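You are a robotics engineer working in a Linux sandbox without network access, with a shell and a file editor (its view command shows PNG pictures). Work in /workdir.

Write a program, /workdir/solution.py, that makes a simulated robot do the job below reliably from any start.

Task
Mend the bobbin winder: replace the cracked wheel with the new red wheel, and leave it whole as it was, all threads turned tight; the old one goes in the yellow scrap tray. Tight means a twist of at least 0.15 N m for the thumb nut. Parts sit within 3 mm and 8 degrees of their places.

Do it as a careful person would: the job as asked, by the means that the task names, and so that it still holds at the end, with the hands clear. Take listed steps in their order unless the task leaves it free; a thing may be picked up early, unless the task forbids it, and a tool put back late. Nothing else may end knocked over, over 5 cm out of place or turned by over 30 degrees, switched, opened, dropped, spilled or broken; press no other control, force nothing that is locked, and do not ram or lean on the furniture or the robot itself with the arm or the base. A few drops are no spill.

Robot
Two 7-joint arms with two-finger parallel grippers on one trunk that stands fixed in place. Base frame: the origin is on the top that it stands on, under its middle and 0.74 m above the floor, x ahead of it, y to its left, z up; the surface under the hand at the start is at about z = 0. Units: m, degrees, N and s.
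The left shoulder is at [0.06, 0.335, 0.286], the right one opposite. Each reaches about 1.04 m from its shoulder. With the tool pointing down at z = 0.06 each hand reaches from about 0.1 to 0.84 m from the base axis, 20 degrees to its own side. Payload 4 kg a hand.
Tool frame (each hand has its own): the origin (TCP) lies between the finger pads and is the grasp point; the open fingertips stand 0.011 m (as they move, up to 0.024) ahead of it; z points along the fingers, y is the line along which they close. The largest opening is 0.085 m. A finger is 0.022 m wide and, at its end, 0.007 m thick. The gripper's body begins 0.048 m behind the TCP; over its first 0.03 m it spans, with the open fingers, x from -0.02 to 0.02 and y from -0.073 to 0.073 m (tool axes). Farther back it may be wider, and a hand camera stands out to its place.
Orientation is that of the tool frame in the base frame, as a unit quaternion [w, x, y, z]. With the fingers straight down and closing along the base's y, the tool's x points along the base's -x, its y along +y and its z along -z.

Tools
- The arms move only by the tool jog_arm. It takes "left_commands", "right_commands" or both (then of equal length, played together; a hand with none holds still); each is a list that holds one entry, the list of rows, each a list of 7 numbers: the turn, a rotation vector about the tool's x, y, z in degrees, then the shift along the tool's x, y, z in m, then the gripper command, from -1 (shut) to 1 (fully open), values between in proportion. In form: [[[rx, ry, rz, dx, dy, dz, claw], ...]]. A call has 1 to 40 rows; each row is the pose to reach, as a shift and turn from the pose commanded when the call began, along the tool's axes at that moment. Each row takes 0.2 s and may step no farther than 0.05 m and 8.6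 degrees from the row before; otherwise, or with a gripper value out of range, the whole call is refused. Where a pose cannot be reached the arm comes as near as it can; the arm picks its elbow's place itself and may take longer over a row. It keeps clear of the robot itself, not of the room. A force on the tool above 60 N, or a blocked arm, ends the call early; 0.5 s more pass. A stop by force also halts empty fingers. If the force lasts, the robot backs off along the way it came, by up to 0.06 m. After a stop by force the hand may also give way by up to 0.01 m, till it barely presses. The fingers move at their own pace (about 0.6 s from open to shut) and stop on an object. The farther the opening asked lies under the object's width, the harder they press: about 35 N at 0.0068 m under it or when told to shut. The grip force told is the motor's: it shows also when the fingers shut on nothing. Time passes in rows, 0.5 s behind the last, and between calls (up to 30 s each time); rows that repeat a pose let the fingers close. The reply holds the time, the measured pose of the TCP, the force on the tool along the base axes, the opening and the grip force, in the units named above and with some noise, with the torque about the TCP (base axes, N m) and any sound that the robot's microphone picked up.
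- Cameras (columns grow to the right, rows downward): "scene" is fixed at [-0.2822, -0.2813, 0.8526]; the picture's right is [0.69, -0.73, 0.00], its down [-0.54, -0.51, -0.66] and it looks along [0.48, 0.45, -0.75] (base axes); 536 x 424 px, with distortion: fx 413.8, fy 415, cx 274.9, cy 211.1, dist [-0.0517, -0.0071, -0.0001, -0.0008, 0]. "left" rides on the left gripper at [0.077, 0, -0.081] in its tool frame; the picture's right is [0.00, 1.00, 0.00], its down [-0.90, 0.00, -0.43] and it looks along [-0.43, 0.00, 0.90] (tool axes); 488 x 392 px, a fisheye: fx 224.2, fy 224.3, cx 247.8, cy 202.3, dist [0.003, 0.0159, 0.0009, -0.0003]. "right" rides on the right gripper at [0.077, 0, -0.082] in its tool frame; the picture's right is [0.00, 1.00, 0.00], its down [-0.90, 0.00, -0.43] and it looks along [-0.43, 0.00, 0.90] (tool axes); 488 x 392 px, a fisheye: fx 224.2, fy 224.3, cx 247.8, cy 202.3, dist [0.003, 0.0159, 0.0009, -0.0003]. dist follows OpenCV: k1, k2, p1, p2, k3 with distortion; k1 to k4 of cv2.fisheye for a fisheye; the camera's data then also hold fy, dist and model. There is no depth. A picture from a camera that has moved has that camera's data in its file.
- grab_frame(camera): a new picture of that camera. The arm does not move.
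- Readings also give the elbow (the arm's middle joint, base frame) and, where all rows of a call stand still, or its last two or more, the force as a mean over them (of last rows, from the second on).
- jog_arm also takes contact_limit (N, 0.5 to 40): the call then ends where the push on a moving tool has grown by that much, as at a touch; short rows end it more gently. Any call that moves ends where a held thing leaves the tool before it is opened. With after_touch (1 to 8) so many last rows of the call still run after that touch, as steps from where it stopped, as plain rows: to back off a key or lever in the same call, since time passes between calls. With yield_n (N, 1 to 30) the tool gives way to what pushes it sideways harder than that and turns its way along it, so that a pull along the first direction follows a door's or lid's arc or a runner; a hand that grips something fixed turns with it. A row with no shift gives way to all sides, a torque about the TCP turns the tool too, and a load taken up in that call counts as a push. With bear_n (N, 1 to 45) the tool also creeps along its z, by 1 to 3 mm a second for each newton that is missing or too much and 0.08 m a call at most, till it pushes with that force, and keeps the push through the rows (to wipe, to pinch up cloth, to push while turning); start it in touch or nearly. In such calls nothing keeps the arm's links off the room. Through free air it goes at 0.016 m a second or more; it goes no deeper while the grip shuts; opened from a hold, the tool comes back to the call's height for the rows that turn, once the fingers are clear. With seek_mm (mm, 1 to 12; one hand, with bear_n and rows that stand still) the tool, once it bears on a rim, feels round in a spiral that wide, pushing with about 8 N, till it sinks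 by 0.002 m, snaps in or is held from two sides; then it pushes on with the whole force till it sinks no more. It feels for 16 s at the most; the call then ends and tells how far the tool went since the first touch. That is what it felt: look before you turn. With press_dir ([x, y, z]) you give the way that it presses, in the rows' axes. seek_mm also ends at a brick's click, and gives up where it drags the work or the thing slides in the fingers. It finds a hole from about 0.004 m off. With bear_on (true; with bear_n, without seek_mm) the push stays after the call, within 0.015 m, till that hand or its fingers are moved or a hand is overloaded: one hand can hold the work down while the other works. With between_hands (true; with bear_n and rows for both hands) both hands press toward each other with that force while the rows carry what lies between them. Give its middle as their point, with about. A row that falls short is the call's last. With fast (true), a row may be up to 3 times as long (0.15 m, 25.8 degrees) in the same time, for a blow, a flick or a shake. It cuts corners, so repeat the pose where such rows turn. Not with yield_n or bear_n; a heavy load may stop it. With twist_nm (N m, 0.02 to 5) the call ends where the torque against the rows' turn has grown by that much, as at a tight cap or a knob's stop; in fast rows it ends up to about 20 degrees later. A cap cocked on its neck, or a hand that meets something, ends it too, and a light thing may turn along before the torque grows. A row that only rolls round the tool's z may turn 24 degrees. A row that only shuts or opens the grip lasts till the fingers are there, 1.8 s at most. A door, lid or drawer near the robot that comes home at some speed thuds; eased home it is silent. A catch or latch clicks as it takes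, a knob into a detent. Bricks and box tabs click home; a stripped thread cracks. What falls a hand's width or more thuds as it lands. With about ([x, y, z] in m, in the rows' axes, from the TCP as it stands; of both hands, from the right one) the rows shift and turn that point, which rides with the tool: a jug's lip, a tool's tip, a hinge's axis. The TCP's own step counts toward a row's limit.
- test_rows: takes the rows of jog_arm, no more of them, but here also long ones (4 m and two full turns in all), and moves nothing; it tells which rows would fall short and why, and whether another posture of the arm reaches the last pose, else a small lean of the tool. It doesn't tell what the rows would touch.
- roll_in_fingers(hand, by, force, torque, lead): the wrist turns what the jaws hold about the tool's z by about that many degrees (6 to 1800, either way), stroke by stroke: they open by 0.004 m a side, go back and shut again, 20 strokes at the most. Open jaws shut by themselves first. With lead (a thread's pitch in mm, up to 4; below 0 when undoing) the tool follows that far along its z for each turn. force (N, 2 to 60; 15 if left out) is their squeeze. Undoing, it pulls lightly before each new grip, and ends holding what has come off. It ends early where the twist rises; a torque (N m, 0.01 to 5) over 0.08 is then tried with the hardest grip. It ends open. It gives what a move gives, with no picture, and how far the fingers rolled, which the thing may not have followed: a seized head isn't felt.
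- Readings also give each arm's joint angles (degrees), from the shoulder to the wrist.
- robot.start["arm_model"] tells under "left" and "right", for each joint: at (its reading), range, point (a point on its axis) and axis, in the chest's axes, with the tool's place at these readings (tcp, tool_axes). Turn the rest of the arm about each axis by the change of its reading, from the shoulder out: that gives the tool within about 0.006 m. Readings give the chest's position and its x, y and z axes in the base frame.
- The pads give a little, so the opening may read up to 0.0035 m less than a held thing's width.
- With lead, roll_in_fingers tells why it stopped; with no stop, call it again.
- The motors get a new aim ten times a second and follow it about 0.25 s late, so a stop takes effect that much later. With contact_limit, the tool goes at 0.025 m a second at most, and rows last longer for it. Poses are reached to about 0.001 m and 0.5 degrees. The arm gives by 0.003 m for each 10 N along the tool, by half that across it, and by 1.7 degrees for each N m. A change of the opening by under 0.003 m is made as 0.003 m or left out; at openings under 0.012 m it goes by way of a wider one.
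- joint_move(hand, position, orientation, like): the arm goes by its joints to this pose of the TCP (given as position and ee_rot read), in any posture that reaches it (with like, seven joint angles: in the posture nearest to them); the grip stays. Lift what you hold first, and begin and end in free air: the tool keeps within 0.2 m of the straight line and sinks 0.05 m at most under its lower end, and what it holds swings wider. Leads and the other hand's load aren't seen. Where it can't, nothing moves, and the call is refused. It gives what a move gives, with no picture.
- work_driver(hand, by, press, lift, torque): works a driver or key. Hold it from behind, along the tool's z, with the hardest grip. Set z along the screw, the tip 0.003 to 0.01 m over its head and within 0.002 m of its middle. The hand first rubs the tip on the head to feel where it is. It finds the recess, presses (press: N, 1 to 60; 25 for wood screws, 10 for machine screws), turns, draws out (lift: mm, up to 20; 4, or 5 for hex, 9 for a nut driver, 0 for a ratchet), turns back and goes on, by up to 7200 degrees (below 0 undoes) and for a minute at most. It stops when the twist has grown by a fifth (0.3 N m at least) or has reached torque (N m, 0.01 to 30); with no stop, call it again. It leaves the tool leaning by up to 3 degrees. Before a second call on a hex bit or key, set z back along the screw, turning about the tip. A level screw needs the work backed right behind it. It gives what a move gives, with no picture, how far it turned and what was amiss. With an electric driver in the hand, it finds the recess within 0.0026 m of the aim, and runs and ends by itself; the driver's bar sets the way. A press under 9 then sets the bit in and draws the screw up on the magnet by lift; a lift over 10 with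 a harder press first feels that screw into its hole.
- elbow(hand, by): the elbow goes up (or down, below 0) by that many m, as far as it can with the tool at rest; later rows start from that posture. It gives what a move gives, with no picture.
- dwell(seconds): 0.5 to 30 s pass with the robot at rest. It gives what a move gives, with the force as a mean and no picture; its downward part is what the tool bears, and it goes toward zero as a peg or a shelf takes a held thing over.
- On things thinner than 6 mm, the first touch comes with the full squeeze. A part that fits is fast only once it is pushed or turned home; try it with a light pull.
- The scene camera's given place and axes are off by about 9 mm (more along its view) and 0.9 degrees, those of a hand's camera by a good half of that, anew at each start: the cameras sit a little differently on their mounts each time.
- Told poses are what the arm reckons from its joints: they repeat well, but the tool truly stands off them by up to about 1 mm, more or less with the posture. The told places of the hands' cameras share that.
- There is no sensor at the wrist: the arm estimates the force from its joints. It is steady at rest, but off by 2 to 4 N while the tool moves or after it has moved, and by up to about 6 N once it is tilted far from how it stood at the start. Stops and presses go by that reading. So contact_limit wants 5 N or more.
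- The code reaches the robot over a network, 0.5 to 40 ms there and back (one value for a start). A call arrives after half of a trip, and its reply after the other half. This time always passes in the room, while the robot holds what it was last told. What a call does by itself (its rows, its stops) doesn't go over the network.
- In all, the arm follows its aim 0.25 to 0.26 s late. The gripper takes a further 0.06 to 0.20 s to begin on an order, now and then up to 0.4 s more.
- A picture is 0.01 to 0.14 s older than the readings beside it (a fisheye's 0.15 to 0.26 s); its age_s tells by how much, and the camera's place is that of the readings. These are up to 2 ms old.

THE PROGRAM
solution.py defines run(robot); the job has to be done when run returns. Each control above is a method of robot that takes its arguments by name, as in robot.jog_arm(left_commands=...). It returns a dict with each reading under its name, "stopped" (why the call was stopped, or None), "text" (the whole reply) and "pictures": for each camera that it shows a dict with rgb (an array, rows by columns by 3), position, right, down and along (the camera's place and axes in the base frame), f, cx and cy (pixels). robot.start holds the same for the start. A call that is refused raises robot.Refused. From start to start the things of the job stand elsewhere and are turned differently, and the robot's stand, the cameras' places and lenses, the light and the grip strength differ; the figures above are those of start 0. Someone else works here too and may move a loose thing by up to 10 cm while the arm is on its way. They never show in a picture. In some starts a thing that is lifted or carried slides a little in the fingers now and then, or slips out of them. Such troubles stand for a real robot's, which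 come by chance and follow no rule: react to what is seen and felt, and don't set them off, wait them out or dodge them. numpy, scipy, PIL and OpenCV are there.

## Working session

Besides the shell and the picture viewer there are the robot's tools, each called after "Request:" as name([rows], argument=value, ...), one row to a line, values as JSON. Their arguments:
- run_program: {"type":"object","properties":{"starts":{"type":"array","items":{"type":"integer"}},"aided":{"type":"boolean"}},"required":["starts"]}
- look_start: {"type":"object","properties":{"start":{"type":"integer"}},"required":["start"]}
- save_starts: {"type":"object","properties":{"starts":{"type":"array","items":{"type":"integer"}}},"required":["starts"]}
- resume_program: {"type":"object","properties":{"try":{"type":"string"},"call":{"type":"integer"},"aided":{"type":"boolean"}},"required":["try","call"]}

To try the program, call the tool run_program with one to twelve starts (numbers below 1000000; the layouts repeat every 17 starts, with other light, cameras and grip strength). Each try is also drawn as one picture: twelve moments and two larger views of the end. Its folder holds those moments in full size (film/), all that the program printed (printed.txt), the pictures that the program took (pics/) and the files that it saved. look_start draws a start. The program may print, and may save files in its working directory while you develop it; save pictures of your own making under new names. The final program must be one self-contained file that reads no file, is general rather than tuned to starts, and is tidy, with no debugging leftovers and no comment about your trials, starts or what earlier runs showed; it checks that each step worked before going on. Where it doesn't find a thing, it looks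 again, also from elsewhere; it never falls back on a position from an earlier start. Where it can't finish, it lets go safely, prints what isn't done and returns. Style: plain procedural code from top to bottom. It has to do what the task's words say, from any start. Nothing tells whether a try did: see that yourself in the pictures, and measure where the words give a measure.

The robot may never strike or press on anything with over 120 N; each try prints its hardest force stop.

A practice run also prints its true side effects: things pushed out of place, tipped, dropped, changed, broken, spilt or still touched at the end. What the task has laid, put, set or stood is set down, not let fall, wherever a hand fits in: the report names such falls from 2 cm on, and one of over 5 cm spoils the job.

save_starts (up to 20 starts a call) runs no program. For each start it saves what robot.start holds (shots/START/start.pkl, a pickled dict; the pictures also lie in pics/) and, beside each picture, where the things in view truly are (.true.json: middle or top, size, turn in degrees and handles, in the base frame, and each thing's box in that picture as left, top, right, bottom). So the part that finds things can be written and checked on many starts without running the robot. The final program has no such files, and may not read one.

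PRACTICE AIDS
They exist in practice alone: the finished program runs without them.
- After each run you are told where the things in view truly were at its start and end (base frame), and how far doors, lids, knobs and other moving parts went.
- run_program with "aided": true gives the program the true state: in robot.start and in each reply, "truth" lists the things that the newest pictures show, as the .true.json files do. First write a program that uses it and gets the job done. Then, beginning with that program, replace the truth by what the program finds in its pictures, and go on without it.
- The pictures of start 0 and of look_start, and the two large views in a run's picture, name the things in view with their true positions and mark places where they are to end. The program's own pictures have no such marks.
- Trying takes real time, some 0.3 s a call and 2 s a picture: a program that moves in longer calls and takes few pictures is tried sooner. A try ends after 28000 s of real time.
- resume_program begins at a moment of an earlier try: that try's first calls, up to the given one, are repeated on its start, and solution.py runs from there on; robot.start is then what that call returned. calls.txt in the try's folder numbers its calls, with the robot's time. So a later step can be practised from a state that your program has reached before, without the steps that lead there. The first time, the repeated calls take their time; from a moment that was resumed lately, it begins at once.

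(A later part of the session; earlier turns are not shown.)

```bash
cd /workdir && sed -n 481,930p src/s4_job.py
```

```text
def reserve(job, name, taker):
    """Keep the best spot for a part free of the parts that come off before it."""
    load = SimpleNamespace(name=name, offset=np.array([0, 0, 0.025]), turn=0, pitch=0)
    poses, costs = parking_poses(job, job.worker, load, taker)
    for pose in ranked(job, job.worker, poses, costs, PARTS[name].width + 0.016, LOOK_LIFT, least=0.008)[:1]:
        job.reserved[name] = blocks_of(name, np.array([*pose[:2], 0, pose[3]]))


def park(job, arm, taker):
    """Set the load on bare table. A hand that cannot swing a tipped part upright swings it part way."""
    load = arm.load
    for load.pitch in load.pitch * np.array([1, 0.85, 0.7, 0.4, 0] if load.askew else [1]):
        poses, costs = parking_poses(job, arm, load, taker)
        pose = approach(job, arm, poses, costs, PARTS[load.name].width + 0.016, CARRY_LIFT + load.droop, least=0.008)
        if pose is not None:
            break
    else:
        raise NoRoom(f"there is no room to set the {load.name} down")
    set_down(job, arm, pose, 0, 0.014)
    job.reserved.pop(load.name, None)
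    if load.askew:
        job.lost.add(load.name)


def best_slide(job, arm, name):
    """The step over the table after which a part can best be gripped, and that meets least on the way."""
    thing, place = PARTS[name], job.places[name] * [1, 1, 0, 1]
    lengths, ways = grid(np.arange(0.025, 0.03 + thing.length / 2, 0.025), place[3] + ALL_YAWS).T
    steps = np.pad(lengths[:, None] * heading(ways), ((0, 0), (0, 3)))
    yaws, shifts = place[3] + np.arange(0, 360, max(30, thing.facets)), grip_shares(job, name) * thing.shape.radius
    grips = (grip_poses(place, thing.width, yaws, [0], shifts) + steps[:, None]).reshape(-1, 5)
    room = clearance(grips, hand_balls(arm, thing.width + 0.016), obstacles(job, [name]))
    room = np.where(in_reach(job, arm, grips), room, -0.02).reshape(len(steps), -1).max(axis=1)
    costs = 3 * lengths - 100 * np.minimum(room, 0.008) + 0.2 * job.setbacks * job.chance.random(len(steps))
    rims = placed(place + np.multiply.outer(np.linspace(0, 1, 6), steps[:, :4]), thing.rim)
    for skip, weight in (([name], 40), (PARTS, 200)):
        gap = beside(rims, obstacles(job, skip)).min(axis=2)
        costs += weight * (np.minimum(gap[0], 0.002) - gap.min(axis=0)).max(axis=1)
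    return steps[costs.argmin()]


def slide_clear(job, arm, name):
    """Press shut fingers on a part that lies on the table with no room to grip it, and slide it
    away from its neighbours. Tells whether the hand got to it."""
    thing, place, tilt = PARTS[name], job.places[name], job.tilts.get(name, 0)
    if place[2] > 0.012 if thing.length else (place[2] > 0.003 or thing.height > 0.02 or tilt):
        return False
    use(job, arm)
    job.lost.add(name)
    step, proud = best_slide(job, arm, name), thing.width / 2 * np.sin(np.radians(tilt)) + place[2]
    spots = placed(place, grid(np.array([0, -0.2, 0.2, -0.33, 0.33]) * thing.length, [0], [thing.height + proud]))
    poses = np.vstack([grip_poses(spot - [0, 0, place[2]], 0, ALL_YAWS, ALL_PITCHES[:5]) for spot in spots])
    for share in (0.5, 1):
        room = clearance(poses + share * step, hand_balls(arm, 0), obstacles(job, [name]))
        poses = poses[(room > 0.002) & in_reach(job, arm, poses + share * step)]
    pose = approach(job, arm, poses, 10 * np.hypot(*(poses[:, :2] - place[:2]).T), 0, CARRY_LIFT + proud, [name], 0.003)
    if pose is None:
        return False
    if feel(job, arm, raised(pose, 0.004 + proud), raised(pose, -0.008 - proud), 6):
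        here, job.places[name] = measured(arm), place + step[:4]
        follow(job, arm, path(arm, [here, here + step], 0.004), free=False, bear_n=8)
    rise(job, arm, pose[2] + CARRY_LIFT + proud)
    return True


def fetch(job, name):
    """Get a part level into the working hand, by way of a handier spot if it lies awkwardly."""
    ways = [(job.worker, [0]), (job.worker, ALL_PITCHES), (job.helper, ALL_PITCHES)]
    for _ in range(7):
        arm = job.active
        if arm.load and arm is job.worker and not arm.load.pitch and not arm.load.askew:
            return
        if arm.load:
            park(job, arm, job.worker)
        elif not (take(job, name, ways) or slide_clear(job, job.worker, name)):
            break
    raise Setback(f"the {name} could not be brought within reach")


# ---------------------------------------------------------------- the thumb nuts

STROKE = 150
THREAD_TURN = 360 * THREAD_LENGTH / THREAD_PITCH


def stroke_middle(job, arm, pose):
    """The yaw about which the hand can swing a whole stroke at a nut."""
    balls, blocks = hand_balls(arm, 0.038), obstacles(job)
    outward = pose[3] - wrist_turn(arm, pose)
    sweeps = [grid(*pose[:3, None], outward + offset + np.linspace(-0.5, 0.5, 11) * (STROKE + 10), [0])
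              for offset in (0, -20, 20, -40, 40, -60, 60)]
    sweeps.sort(key=lambda sweep: -min(0.025, clearance(sweep, balls[balls[:, 3] > 0.02], blocks).min()))
    for sweep in sweeps:
        if robot_agrees(arm, [sweep[0], sweep[-1]]):
            return sweep[5, 3]
    raise Setback("there is no room to turn a thumb nut")


def nut_pose(job, name, yaw, unscrewed):
    """The grip on a nut that is so many degrees up its thread."""
    lift = THREAD_PITCH * np.clip(unscrewed, 0, THREAD_TURN) / 360
    return raised(grip_poses(job.seats[name], PARTS[name].width, [yaw], [0])[0], lift)


def regrip(job, arm, pose):
    """Open round a nut and swing to the pose."""
    here = pose_of(*arm.aim)
    centred = np.array([*pose[:3], here[3], 0])
    poses = np.vstack([path(arm, [here, centred], 0.003), path(arm, [centred, pose], turn=16)])
    if follow(job, arm, poses, 0.036):
        raise Setback("the hand was blocked at a thumb nut")


def stroke(job, arm, name, middle, way, unscrewed, **options):
    """Turn a nut by one stroke, up (way 1) or down (-1). Tells how far, and if it was stopped."""
    start = nut_pose(job, name, middle - way * STROKE / 2, unscrewed)
    end = nut_pose(job, name, middle + way * STROKE / 2, unscrewed + way * STROKE)
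    regrip(job, arm, start)
    stopped = follow(job, arm, np.vstack([start, path(arm, [start, end], turn=16)]), 0, free=False, **options)
    if not held_square(arm, name):
        raise astray(job, name, "is not on its stud")
    return abs(wrap(measured(arm)[3] - start[3])), stopped


def lifts_off(job, arm):
    """Pull lightly at the nut in the fingers."""
    here = measured(arm)
    feel(job, arm, here, raised(here, 0.011), 7)
    return arm.position[2] > here[2] + 0.005


def unscrew(job, arm, name, pose):
    """Undo a nut until it comes off its stud."""
    middle = stroke_middle(job, arm, pose)
    limit = job.threaded[name] + 2 * THREAD_TURN
    while job.threaded[name] < limit:
        job.threaded[name] += stroke(job, arm, name, middle, 1, job.threaded[name])[0]
        if job.threaded[name] > THREAD_TURN + STROKE / 2:
            resting = arm.position[2]
            if lifts_off(job, arm):
                hold(job, arm, name, job.seats[name] + [0, 0, THREAD_LENGTH + arm.position[2] - resting, 0], 0)
                del job.threaded[name]
                return
    raise Stuck(f"the {name} does not come off")


def start_thread(job, arm, name):
    """Stand the nut in the hand on its stud and turn it until the thread holds it."""
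    on_tip = job.seats[name] + [0, 0, THREAD_LENGTH, 0]
    pose = approach(job, arm, carrying(arm.load, [on_tip], ALL_YAWS, [0]), 0, PARTS[name].width, 0.003 + PIN_GAP)
    if pose is None:
        raise Setback(f"the {name}'s stud is out of reach")
    middle = stroke_middle(job, arm, pose)
    yaws = middle + np.linspace(0.5, -0.5, 20) * STROKE
    for attempt in range(3):
        move(job, arm, [raised(carrying(arm.load, [on_tip], yaws[:1], [0])[0], 0.003 + PIN_GAP)])
        check_hold(arm)
        pose = carrying(arm.load, [on_tip], yaws[:1], [0])[0]
        move(job, arm, [raised(pose, 0.011)], step=0.015)
        feel(job, arm, raised(pose, 0.006), raised(pose, -0.005), 5, 0.001)
        if attempt or arm.position[2] > pose[2] + 0.0012:
            seek(job, arm, 5)
        follow(job, arm, carrying(arm.load, [load_place(arm)], yaws[1:], [0]), free=False, bear_n=4)
        if not lifts_off(job, arm):
            let_go(job, arm, 0.036, job.seats[name])
            job.threaded[name] = THREAD_TURN - STROKE
            job.seated.add(name)
            return
    park(job, arm, arm)
    raise Setback(f"the {name} did not take the thread")


def twist_reaches(job, arm, name, middle, torque):
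    regrip(job, arm, nut_pose(job, name, middle + STROKE / 4, 0))
    reply = arm.robot.roll_in_fingers(hand=arm.name, by=60, force=25, torque=torque, lead=1000 * THREAD_PITCH)
    take_reading(arm, reply, 1)
    arm.opening = arm.width
    return "torque asked" in (reply["stopped"] or "")


def tighten(job, arm, name, middle):
    """If a nut has come down on the cover, draw it up hard. Tells whether it then is tight."""
    if not twist_reaches(job, arm, name, middle, 0.18):
        return False
    twist_reaches(job, arm, name, middle, 0.32)
    return twist_reaches(job, arm, name, middle, 0.19)


def screw_down(job, arm, name):
    """Run a nut down its thread and tighten it."""
    if np.linalg.norm(arm.position - nut_pose(job, name, 0, job.threaded[name])[:3]) > 0.012:
        pose = approach_grip(job, arm, name, [0], 0.038)
        if pose is None:
            raise Setback(f"the {name} is out of reach")
        feel(job, arm, raised(pose, 0.008), raised(pose, 0.006), 8)
    middle = stroke_middle(job, arm, measured(arm))
    while job.threaded[name] > -THREAD_TURN / 2:
        turned, stopped = stroke(job, arm, name, middle, -1, job.threaded[name], twist_nm=0.2)
        job.threaded[name] -= turned
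        nearly_down = job.threaded[name] < (2 * STROKE if stopped else -2 * STROKE)
        if nearly_down and tighten(job, arm, name, middle):
            job.threaded[name] = 0
            move(job, arm, [raised(measured(arm), SEAT_LIFT)], step=0.015)
            return
    raise Stuck(f"the {name} does not get tight")


# ---------------------------------------------------------------- the steps of the job

def seek(job, arm, force):
    """Let the part in the hand feel round for its pin."""
    jog(arm, still_rows(arm, 2), 1, bear_n=force, seek_mm=3)
    check_load(job, arm)


def push_home(job, arm, pose, engages):
    """Lower a part onto its pin. Tells how far it stays over its seat."""
    move(job, arm, [raised(pose, engages + 0.006)], step=0.015)
    here = pose
    for attempt in range(3):
        start = at_height(here, min(arm.position[2], pose[2] + engages + 0.003))
        feel(job, arm, start, at_height(here, pose[2] - 0.004), 6, 0.002)
        if arm.position[2] > pose[2] + 0.002 and attempt < 2:
            before = arm.position[2]
            seek(job, arm, 7)
            if attempt and arm.position[2] > before - 0.001:
                break
        if arm.position[2] < pose[2] + 0.002:
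            break
        here = measured(arm)
    return arm.position[2] - pose[2]


def put_on(job, arm, name):
    """Slide the part in the hand onto its pin and make sure that it sits."""
    thing, seat, lift = PARTS[name], job.seats[name], PARTS[name].engages + PIN_GAP
    if thing.turns:
        changes = np.array([0] if thing.length else [0, -60, 60, -120, 120, 180])
        yaws, costs = seat[3] - arm.load.turn + changes, abs(changes) / 10
    else:
        yaws, costs = seat[3] + np.array([0, 180]), 0
    pose = approach(job, arm, carrying(arm.load, [seat], yaws, [0]), costs, thing.width, lift, least=-0.005)
    if pose is None:
        park(job, arm, arm)
        raise Setback(f"the seat of the {name} is out of reach")
    facing = pose[3] + arm.load.turn
    for twist in (0, 20, -20) if name == "crank" else (0, 0, 0):
        check_hold(arm)
        yaw = facing - arm.load.turn if thing.turns else pose[3]
        pose = carrying(arm.load, [seat], [yaw + twist], [0])[0]
        short = push_home(job, arm, pose, thing.engages)
        if short < min(0.006, thing.engages - 0.005):
            break
        feel(job, arm, measured(arm), at_height(measured(arm), pose[2] + thing.engages + 0.004), 16, 0.003)
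        move(job, arm, [raised(pose, lift)], step=0.015)
    else:
        park(job, arm, arm)
        raise Setback(f"the {name} did not go onto its pin")
    if twist:
        back_and_centred = yaw + twist * np.array([*np.linspace(0.8, -0.4, 7), -0.2, 0])
        follow(job, arm, carrying(arm.load, [load_place(arm)], back_and_centred, [0]), free=False)
    let_go(job, arm, thing.width + 0.014, np.array([*seat[:3], facing]))
    move(job, arm, [raised(pose, SEAT_LIFT)], step=0.015)
    place, margin = sight(look(arm), name, job.places[name], 0.006)
    off = apart(place, seat)
    if (margin > 0.1 and off > 0.0035) if short < 0.002 else (margin < 0 or off > 0.0015):
        raise astray(job, name, "does not sit right")
    job.seated.add(name)


def in_tray(job, name):
    return beside(job.places[name], blocks_of("tray", job.places["tray"])[:1])[0] < -0.01


def put_in_tray(job, arm):
    """Set the wheel in the hand down in the tray. Tells False if this hand cannot reach it."""
    load, planned = arm.load, job.places["tray"]
    places = placed(planned, grid([0, -0.012, 0.012, -0.022, 0.022], [0, -0.012, 0.012], [TRAY_FLOOR]))
    poses = carrying(load, places, ALL_YAWS, load.pitch + np.array([0, -7, 7, -14, 14, -21, 21]))
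    poses[:, 2] += 0.017 * abs(np.sin(np.radians(poses[:, 4] - load.pitch)))
    room = clearance(poses, hand_balls(arm, 0.044), blocks_of("tray", planned)[1:])
    poses, room = poses[room > 0.004], room[room > 0.004]
    costs = abs(poses[:, 4] - load.pitch) / 10 - 200 * np.minimum(room, 0.014)
    pose = approach(job, arm, poses, costs, 0.044, 0.045, ["tray"], 0.008)
    if pose is None:
        return False
    find(job, arm, "tray")
    pose[:2] += job.places["tray"][:2] - planned[:2]
    set_down(job, arm, pose, TRAY_FLOOR, 0.009)
    find(job, arm, "tray")
    if not in_tray(job, load.name):
        raise astray(job, load.name, "is not in the tray")
    return True


def take_off(job, name):
    """Set a part aside. A cover that finds no room goes back on its pins while room is made."""
    fetch(job, name)
    try:
        park(job, job.worker, job.worker)
    except NoRoom:
        if name == "cover":
            put_on(job, job.worker, name)
            make_room(job, name)
        raise


def make_room(job, name):
    """Look where the loose parts are now, and move those that lie on the spot kept for a part."""
    loose = [other for other in PARTS if other not in job.seated]
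    for other in loose:
        hunt(job, other)
    job.blocked.clear()
    for other in loose:
        if name in job.reserved and beside(job.places[other], job.reserved[name])[0] < PARTS[other].width / 2 + 0.025:
            persist(job, take_off, (other,))


def scrap(job, name):
    """Bring a part to the tray; where one hand cannot, it sets the part down for the other."""
    for _ in range(6):
        arms = [job.worker, job.helper] if job.active is job.worker else [job.helper, job.worker]
        if "tray" in job.lost:
            hunt(job, "tray")
            job.lost.discard("tray")
        if not job.active.load and not take(job, name, [(arm, ALL_PITCHES) for arm in arms]):
            if in_tray(job, name):
                return
            break
        if job.active.load.askew:
            park(job, job.active, job.active)
            continue
        if put_in_tray(job, job.active):
            return
        taker = job.helper if job.active is job.worker else job.worker
        park(job, job.active, taker)
        job.taken += blocks_of(name, job.places[name])
        use(job, taker)
    raise Setback(f"neither hand can bring the {name} to the tray")


def put_back(job, name):
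    if name not in job.threaded:
        fetch(job, name)
        (start_thread if name in NUTS else put_on)(job, job.worker, name)
    if name in NUTS:
        screw_down(job, job.worker, name)


def get_ready(job):
    """Clear the idle hand away, learn where everything is, and keep room for what needs it."""
    for arm, yaw in ((job.helper, job.helper.home[3]), (job.worker, measured(job.worker)[3])):
        raise_elbow(job, arm, 0.02)
        rise(job, arm, arm.home[2])
        move(job, arm, [np.array([*arm.home[:3], yaw, 0])])
    surveyor, views = job.worker, survey(job)
    spans = [apart(seat_of(job.places["winder"], name), surveyor.shoulder) for name in NUTS]
    if min(spans) < 0.25 or max(spans) > 0.71:
        job.worker, job.helper = job.helper, job.worker
        use(job, job.worker)
    calibrate(job)
    winder = job.places["winder"]
    job.seats = {name: seat_of(winder, name) for name in PARTS}
    job.seated = set(PARTS) - {"red wheel"}
    job.places.update({name: job.seats[name] for name in job.seated})
    for view in views:
        view.position, view.axes = remounted(*view.told, surveyor.mount)
    if "leaflet" in job.places:
        job.places["leaflet"] = locate(views, LEAFLET, job.places["leaflet"], (0.03, 0.03, 0, 4), 0.008)[0]
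        job.taken = [block(job.places["leaflet"], 0, 0.3, 0.215, 0.2, 0, 0)]
    job.bare = map_bare_table(views)
    for name in ("tray", "red wheel"):
        job.places[name], margin = search_table(job, views, name, winder, 0.45)
        if margin <= 0:
            hunt(job, name)
    if np.isinf(lean_needed(job, job.worker, job.places["tray"][None], [0, 16, -16])[0]):
        reserve(job, "cracked wheel", job.helper)
    reserve(job, "cover", job.worker)


STEPS = [
    ("find the winder, the red wheel and the tray", get_ready, ()),
    *[(f"take off the {name}", take_off, (name,)) for name in ("bobbin", "crank", *NUTS, "cover")],
    ("put the cracked wheel in the tray", scrap, ("cracked wheel",)),
    *[(f"fit the {name}", put_back, (name,)) for name in ("red wheel", "cover", *NUTS, "crank", "bobbin")]]


def free_hand(job, arm):
    """After a setback, open fingers that have shut on nothing and lift the arm off the work."""
    if not arm.load and not arm.opening:
        grip(job, arm, min(WIDE_OPEN, arm.width + 0.012))
    raise_elbow(job, arm)
    rise(job, arm, 0.12)


def persist(job, step, arguments):
    """Do a step, and after a setback take it up again from how things then are."""
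    for job.setbacks in range(10):
        try:
            if job.setbacks:
                free_hand(job, job.active)
            return step(job, *arguments)
        except (Setback, job.active.robot.Refused) as setback:
            print(f"Setback: {setback}.")
            trouble = setback
    raise Stuck(str(trouble))


def lower_and_let_go(job, arm):
    here = measured(arm)
    if feel(job, arm, here, at_height(here, 0.01), 8, 0.004):
        let_go(job, arm, arm.width + 0.012, load_place(arm))
        rise(job, arm, arm.position[2] + SEAT_LIFT)


def clear_hands(job):
    """Set down whatever is still held and take the hand away from the work."""
    arm = job.active
    for action in (lambda: free_hand(job, arm),
                   lambda: arm.load and park(job, arm, job.worker),
                   lambda: arm.load and lower_and_let_go(job, arm),
                   lambda: go_home(job, arm)):
        try:
            action()
        except (Setback, arm.robot.Refused) as trouble:
            print(f"While clearing the hands: {trouble}")


def run(robot):
    worker, helper = sorted((make_arm(robot, name) for name in SHOULDERS), key=lambda arm: abs(arm.position[1]))
    outward, ahead = np.sign(helper.shoulder[1]), bearing(worker.position - worker.shoulder)
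    helper.home = np.array([0.315, 0.585 * outward, 0.4, 45 * outward, 0])
    worker.home = np.array([*(worker.shoulder[:2] + 0.5 * heading(ahead)), HIGH, ahead, 0])
    job = SimpleNamespace(
        worker=worker, helper=helper, active=worker, places={}, seats={}, seated=set(), lost=set(), tilts={},
        turns={name: thing.grip for name, thing in PARTS.items()}, threaded={name: 0 for name in NUTS},
        taken=[], blocked=[], reserved={}, bare=None, setbacks=0, chance=np.random.default_rng(0))
    for index, (_, step, arguments) in enumerate(STEPS):
        try:
            persist(job, step, arguments)
        except Stuck as trouble:
            clear_hands(job)
            print(f"Stopped because {trouble}. Not done: " + "; ".join(what for what, _, _ in STEPS[index:]) + ".")
            return
    clear_hands(job)
    print("The winder is mended and the cracked wheel is in the tray.")
```

```bash
cd /workdir && cat src/harness_prop.py; cat hl.sh; cat lg.sh; cat build.sh; cat src/dbg.py; ls runs/039_start3 runs/039_start1 | head -40
```

```text
# ================= practice harness: lets the cover go over the pins (not part of the final program)
def _over_pins(job):
    arm = job.worker; w = job.places['winder']; rng = np.random.default_rng(int(abs(w[0]) * 1e7) + 1)
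    for cycle in range(4):
        persist(job, fetch, ('cover',)); load = arm.load
        spot = placed(w, [[rng.uniform(-0.012, 0.012), rng.choice([-1, 1]) * rng.uniform(*((0.002, 0.007), (0.004, 0.02))[cycle % 2]), rng.uniform(*((0.06, 0.066), (0.064, 0.076))[cycle % 2])]])[0]
        pose = approach(job, arm, carrying(load, [spot], w[3] - load.turn + np.array([0, 180]) + rng.uniform(-3, 3), [0]), 0, 0.056, 0.01, least=0.0)
        if pose is None: park(job, arm, arm); _log('RESULT no spot'); return
        move(job, arm, [pose], step=0.01); p = load_place(arm); p[2] = 0.026
        let_go(job, arm, 0.07, p); jog(arm, still_rows(arm, 3), 0.4); job.lost.add('cover'); rise(job, arm, 0.14); _log('DROPPED', _f(p))
        persist(job, take_off, ('cover',)); arm.robot.grab_frame(camera=arm.name); _log('RESULT', job.setbacks, _true('cover', w))
_wrap('best_slide', lambda r, *a: str(np.round(r[:2], 3)))
_wrap('slide_clear', lambda r, *a: str(r))
_wrap('search_propped', lambda r, job, views, around: (r[2], _f(r[0]), round(r[1], 2), _true('cover', r[0])))
STEPS = STEPS[:5] + [('harness', _over_pins, ())]
#!/bin/bash
sed -n '/_over_pins/,$p' runs/$1/log.txt | grep -E 'DROPPED|RESULT|search_all|!!|hold |slide' | sed -e "s/search_all ('cover', /S /; s/TRUE \[[^]]*\] //; s/) cpu.*//; s/Setback the cover//; s/ in [a-z_]*$//; s/hold cover/H/; s/pitch [-0-9.]* -> /p/" | cut -c1-120 | awk '{k=$2" "substr($4,1,5)" "substr($5,1,5)} c[k]++<5 || $2=="H" || $2=="RESULT"'
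#!/bin/bash
# lg.sh run [from to] : summary, or all lines in a time span
if [ -z "$2" ]; then grep -av '^ *[0-9.]* *#\|  pic \|find_route' runs/$1/log.txt; else awk -v a=$2 -v b=$3 '$1>=a && $1<=b' runs/$1/log.txt; fi | sed -E 's/np\.float64\(([^)]*)\)/\1/g; s/(left|right) joints allow a turn about the tool.s z of: /J/; s/; the commanded pose[^J]*//; s/stopped in row/row/; s/the force on the tool changed by as much as was asked/touch/; s/\((left|right) hand\)//' | cut -c1-${W:-230}
#!/bin/bash
cd /workdir/src; cat s1_head.py s2_vision.py s3_motion.py s4_job.py > ../solution.py
[ "$1" = final ] || cat dbg.py >> ../solution.py
[ "$1" = harness ] && cat harness.py >> ../solution.py
cd ..; python3 -c "compile(open('solution.py').read(),'s','exec')" && wc -l solution.py


# ================= development logging (not part of the final program)
import time as _time, pickle as _pickle, traceback as _tb
_LOG = open('log.txt', 'w'); _T = SimpleNamespace(t=0.0, t0=_time.time(), truth=[], calls=0, job=None, pic=0, recs=[])
def _log(*a): print('%6.1f' % _T.t, *a, file=_LOG, flush=True)
def _f(p, k=4): return None if p is None else [round(float(x), k if i < 3 else 1) for i, x in enumerate(p)]
_NAMES = {'bobbin': 'orange bobbin', 'crank': 'crank wheel', 'first nut': 'thumb nut', 'second nut': 'thumb nut', 'cover': 'winder cover', 'tray': 'yellow scrap tray'}
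def _true(name, near):
    c = [t for t in _T.truth if t['name'] == _NAMES.get(name, name)]
    if not c: return ''
    t = min(c, key=lambda t: apart(t['centre'], near))
    return 'TRUE %s z%s yaw %s tilt %s d=%s' % (t["centre"][:2], t["foot_top_z"], t["yaw"], t["tilt"], [round(1000 * float(near[i] - t["centre"][i]), 1) for i in (0, 1)])
class _Spy:
    def __init__(s, r): s.r = r; s.start = r.start; s.Refused = r.Refused
    def __getattr__(s, n):
        def call(**k):
            t0 = _time.time()
            try: r = getattr(s.r, n)(**k)
            except s.Refused as e:
                _log('REFUSED', n, e, {a: b for a, b in k.items()}); raise
            _T.calls += 1; _T.t = r.get('time_s', _T.t)
            if n == 'grab_frame':
                _T.truth = [t for t in r.get('truth', []) if 'centre' in t] + [dict(t, name=t['name'], old=1) for t in _T.truth if not any(u['name'] == t['name'] for u in r.get('truth', []))]; _T.pic = _T.calls; _log('  pic', _T.calls, k['camera'])
                _T.recs.append(dict(call=_T.calls, camera=k['camera'], truth=_T.truth, pic={a: b for a, b in r['pictures'][k['camera']].items() if a != 'rgb'}))
            elif n == 'test_rows':
                if 'every row' not in r['text']: _log('  test:', r['text'].replace('\n', ' ')[:170])
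            else:
                h = k.get('hand') or ('left' if 'left_commands' in k else 'right')
                w, x, y, z = r[h + '_ee_rot']; rows = k.get(h + '_commands', [[]])[0]
                extra = [l for l in r['text'].split('\n') if not l.startswith(('left_', 'right_', 'chest', 'time_s', 'stopped', 'mean force')) and 'elbow' not in l]
                _log('  #%d' % _T.calls, h[0], n[:3], len(rows), {a: b for a, b in k.items() if 'commands' not in a and a != 'hand'} or '', _f(pose_of(r[h + '_position'], Rotation.from_quat([x, y, z, w]))), 'w', r[h + '_gripper_width'], r[h + '_finger_force'], 'F', r[h + '_wrist_force'], 'el', _f(r[h + '_elbow'], 2), ('STOP ' + r['stopped'][:130]) if r['stopped'] else '', ' | '.join(extra)[:260])
            return r
        return call
def _wrap(name, say):
    f = globals()[name]
    def g(*a, **k):
        t0 = _time.process_time()
        try: r = f(*a, **k)
        except (Setback, Stuck) as e:
            if not getattr(e, 'said', 0): _log('!!', type(e).__name__, e, 'in', name); e.said = 1
            raise
        m = say(r, *a, **k)
        if m: _log(name, m, 'cpu %.1f' % (_time.process_time() - t0) if _time.process_time() - t0 > 1 else '')
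        return r
    globals()[name] = g
def _note(kind, name, **k):
    if _T.recs:
        arms = [a for a in (_T.job.worker, _T.job.helper) if a.name == _T.recs[-1]['camera']]
        _T.recs[-1].setdefault('uses', []).append(dict(kind=kind, name=name, mount=arms[0].mount, position=arms[0].position, quat=arms[0].rotation.as_quat(), places=dict(_T.job.places), **k))
_wrap('survey', lambda r, job: {n: _f(p) for n, p in job.places.items()})
_wrap('fit_mount', lambda r, *a: (np.round(r[0][:3] * 1000, 1), np.round(np.degrees(r[0][3:]), 2), _f(r[1]), round(r[1][3], 2)))
_wrap('search_table', lambda r, job, views, name, around, reach, tipped=None: _note('search_table', name, around=around, result=r, count=len(views), reach=reach) or (name, getattr(tipped, 'tilt', 0), _f(r[0]), round(r[1], 2), _true(name, r[0])))
_wrap('search_heaps', lambda r, job, views, name, around, reach: (name, _f(r[0]), round(r[1], 2), _true(name, r[0])[-40:]))
_wrap('search_all', lambda r, job, views, name, around: _note('search_all', name, around=around, result=r, count=len(views)) or (name, r[2], _f(r[0]), round(r[1], 2), _true(name, r[0])))
_wrap('sight', lambda r, view, name, place, reach: _note('sight', name, around=place, result=r) or (name, _f(r[0]), round(r[1], 2), 'moved', np.round((r[0][:2] - place[:2]) * 1000, 1), _true(name, r[0])))
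_wrap('approach', lambda r, job, arm, *a, **k: arm.name + ' ' + str(_f(r)))
_wrap('find_route', lambda r, job, arm, goal, *a: 'NONE to %s' % _f(goal) if r is None else len(r) > 1 and str([_f(c, 3) for c in r]))
_wrap('push_home', lambda r, job, arm, pose, e: 'short %.1f side %s' % (r * 1000, np.round((arm.position - pose[:3])[:2] * 1000, 1)))
_wrap('stroke_middle', lambda r, job, arm, pose: 'rel %.0f' % wrap(r - pose[3] + wrist_turn(arm, pose)))
_wrap('lifts_off', lambda r, job, arm: '%s %s' % (r, job.threaded))
_wrap('twist_reaches', lambda r, job, arm, name, *a: (arm.robot.grab_frame(camera=arm.name) if _AIDED else 0, '%s %s %s' % (r, job.threaded, _true(name, job.seats[name])))[1])
for _n in ('pick', 'put_on', 'park', 'set_down', 'put_in_tray', 'start_thread', 'screw_down', 'unscrew', 'travel', 'move', 'follow', 'hunt', 'find', 'close_on', 'calibrate'): _wrap(_n, lambda *a, **k: None)
_check_hold = check_hold
def check_hold(arm):
    b, t = arm.load.offset.copy(), arm.load.turn
    _check_hold(arm); _note('hold', arm.load.name, before=b, turn=t, after=arm.load.offset)
    _log('check_hold', arm.load.name, np.round(b * 1000, 1), round(t, 1), '->', np.round(arm.load.offset * 1000, 1), round(arm.load.turn, 1), _true(arm.load.name, load_place(arm)))
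_hold = hold
def hold(job, arm, name, place, pitch):
    _hold(job, arm, name, place, pitch)
    _log('hold', name, np.round(arm.load.offset * 1000, 1), 'pitch', pitch, '->', round(float(arm.load.pitch)), 'askew' * bool(arm.load.askew), 'edgewise' * bool(arm.load.edgewise), 'w', arm.width)
_persist = persist
def persist(job, step, arguments):
    _T.job = job
    _log('=====', step.__name__, arguments, 'real %.0f' % (_time.time() - _T.t0))
    try: _persist(job, step, arguments)
    finally:
        _pickle.dump(_T.recs, open('recs.pkl', 'wb'))
    if step is get_ready:
        _log({n: _f(p) for n, p in job.places.items() if n not in job.seated}, 'reserved', {n: _f(b[0][:3]) for n, b in job.reserved.items()})
        np.save('bare.npy', job.bare.astype(np.float16))
_run = run
def run(robot):
    global _AIDED
    _AIDED = 'truth' in robot.start
    try: _run(_Spy(robot))
    except Exception:
        _log(_tb.format_exc()); print(_tb.format_exc()[-600:])
    _log('end real %.0f' % (_time.time() - _T.t0))
runs/039_start1:
bare.npy
calls.txt
film
film.png
log.txt
pics
printed.txt
recs.pkl
solution.py

runs/039_start3:
bare.npy
calls.txt
film
film.png
log.txt
pics
printed.txt
recs.pkl
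solution.py
```

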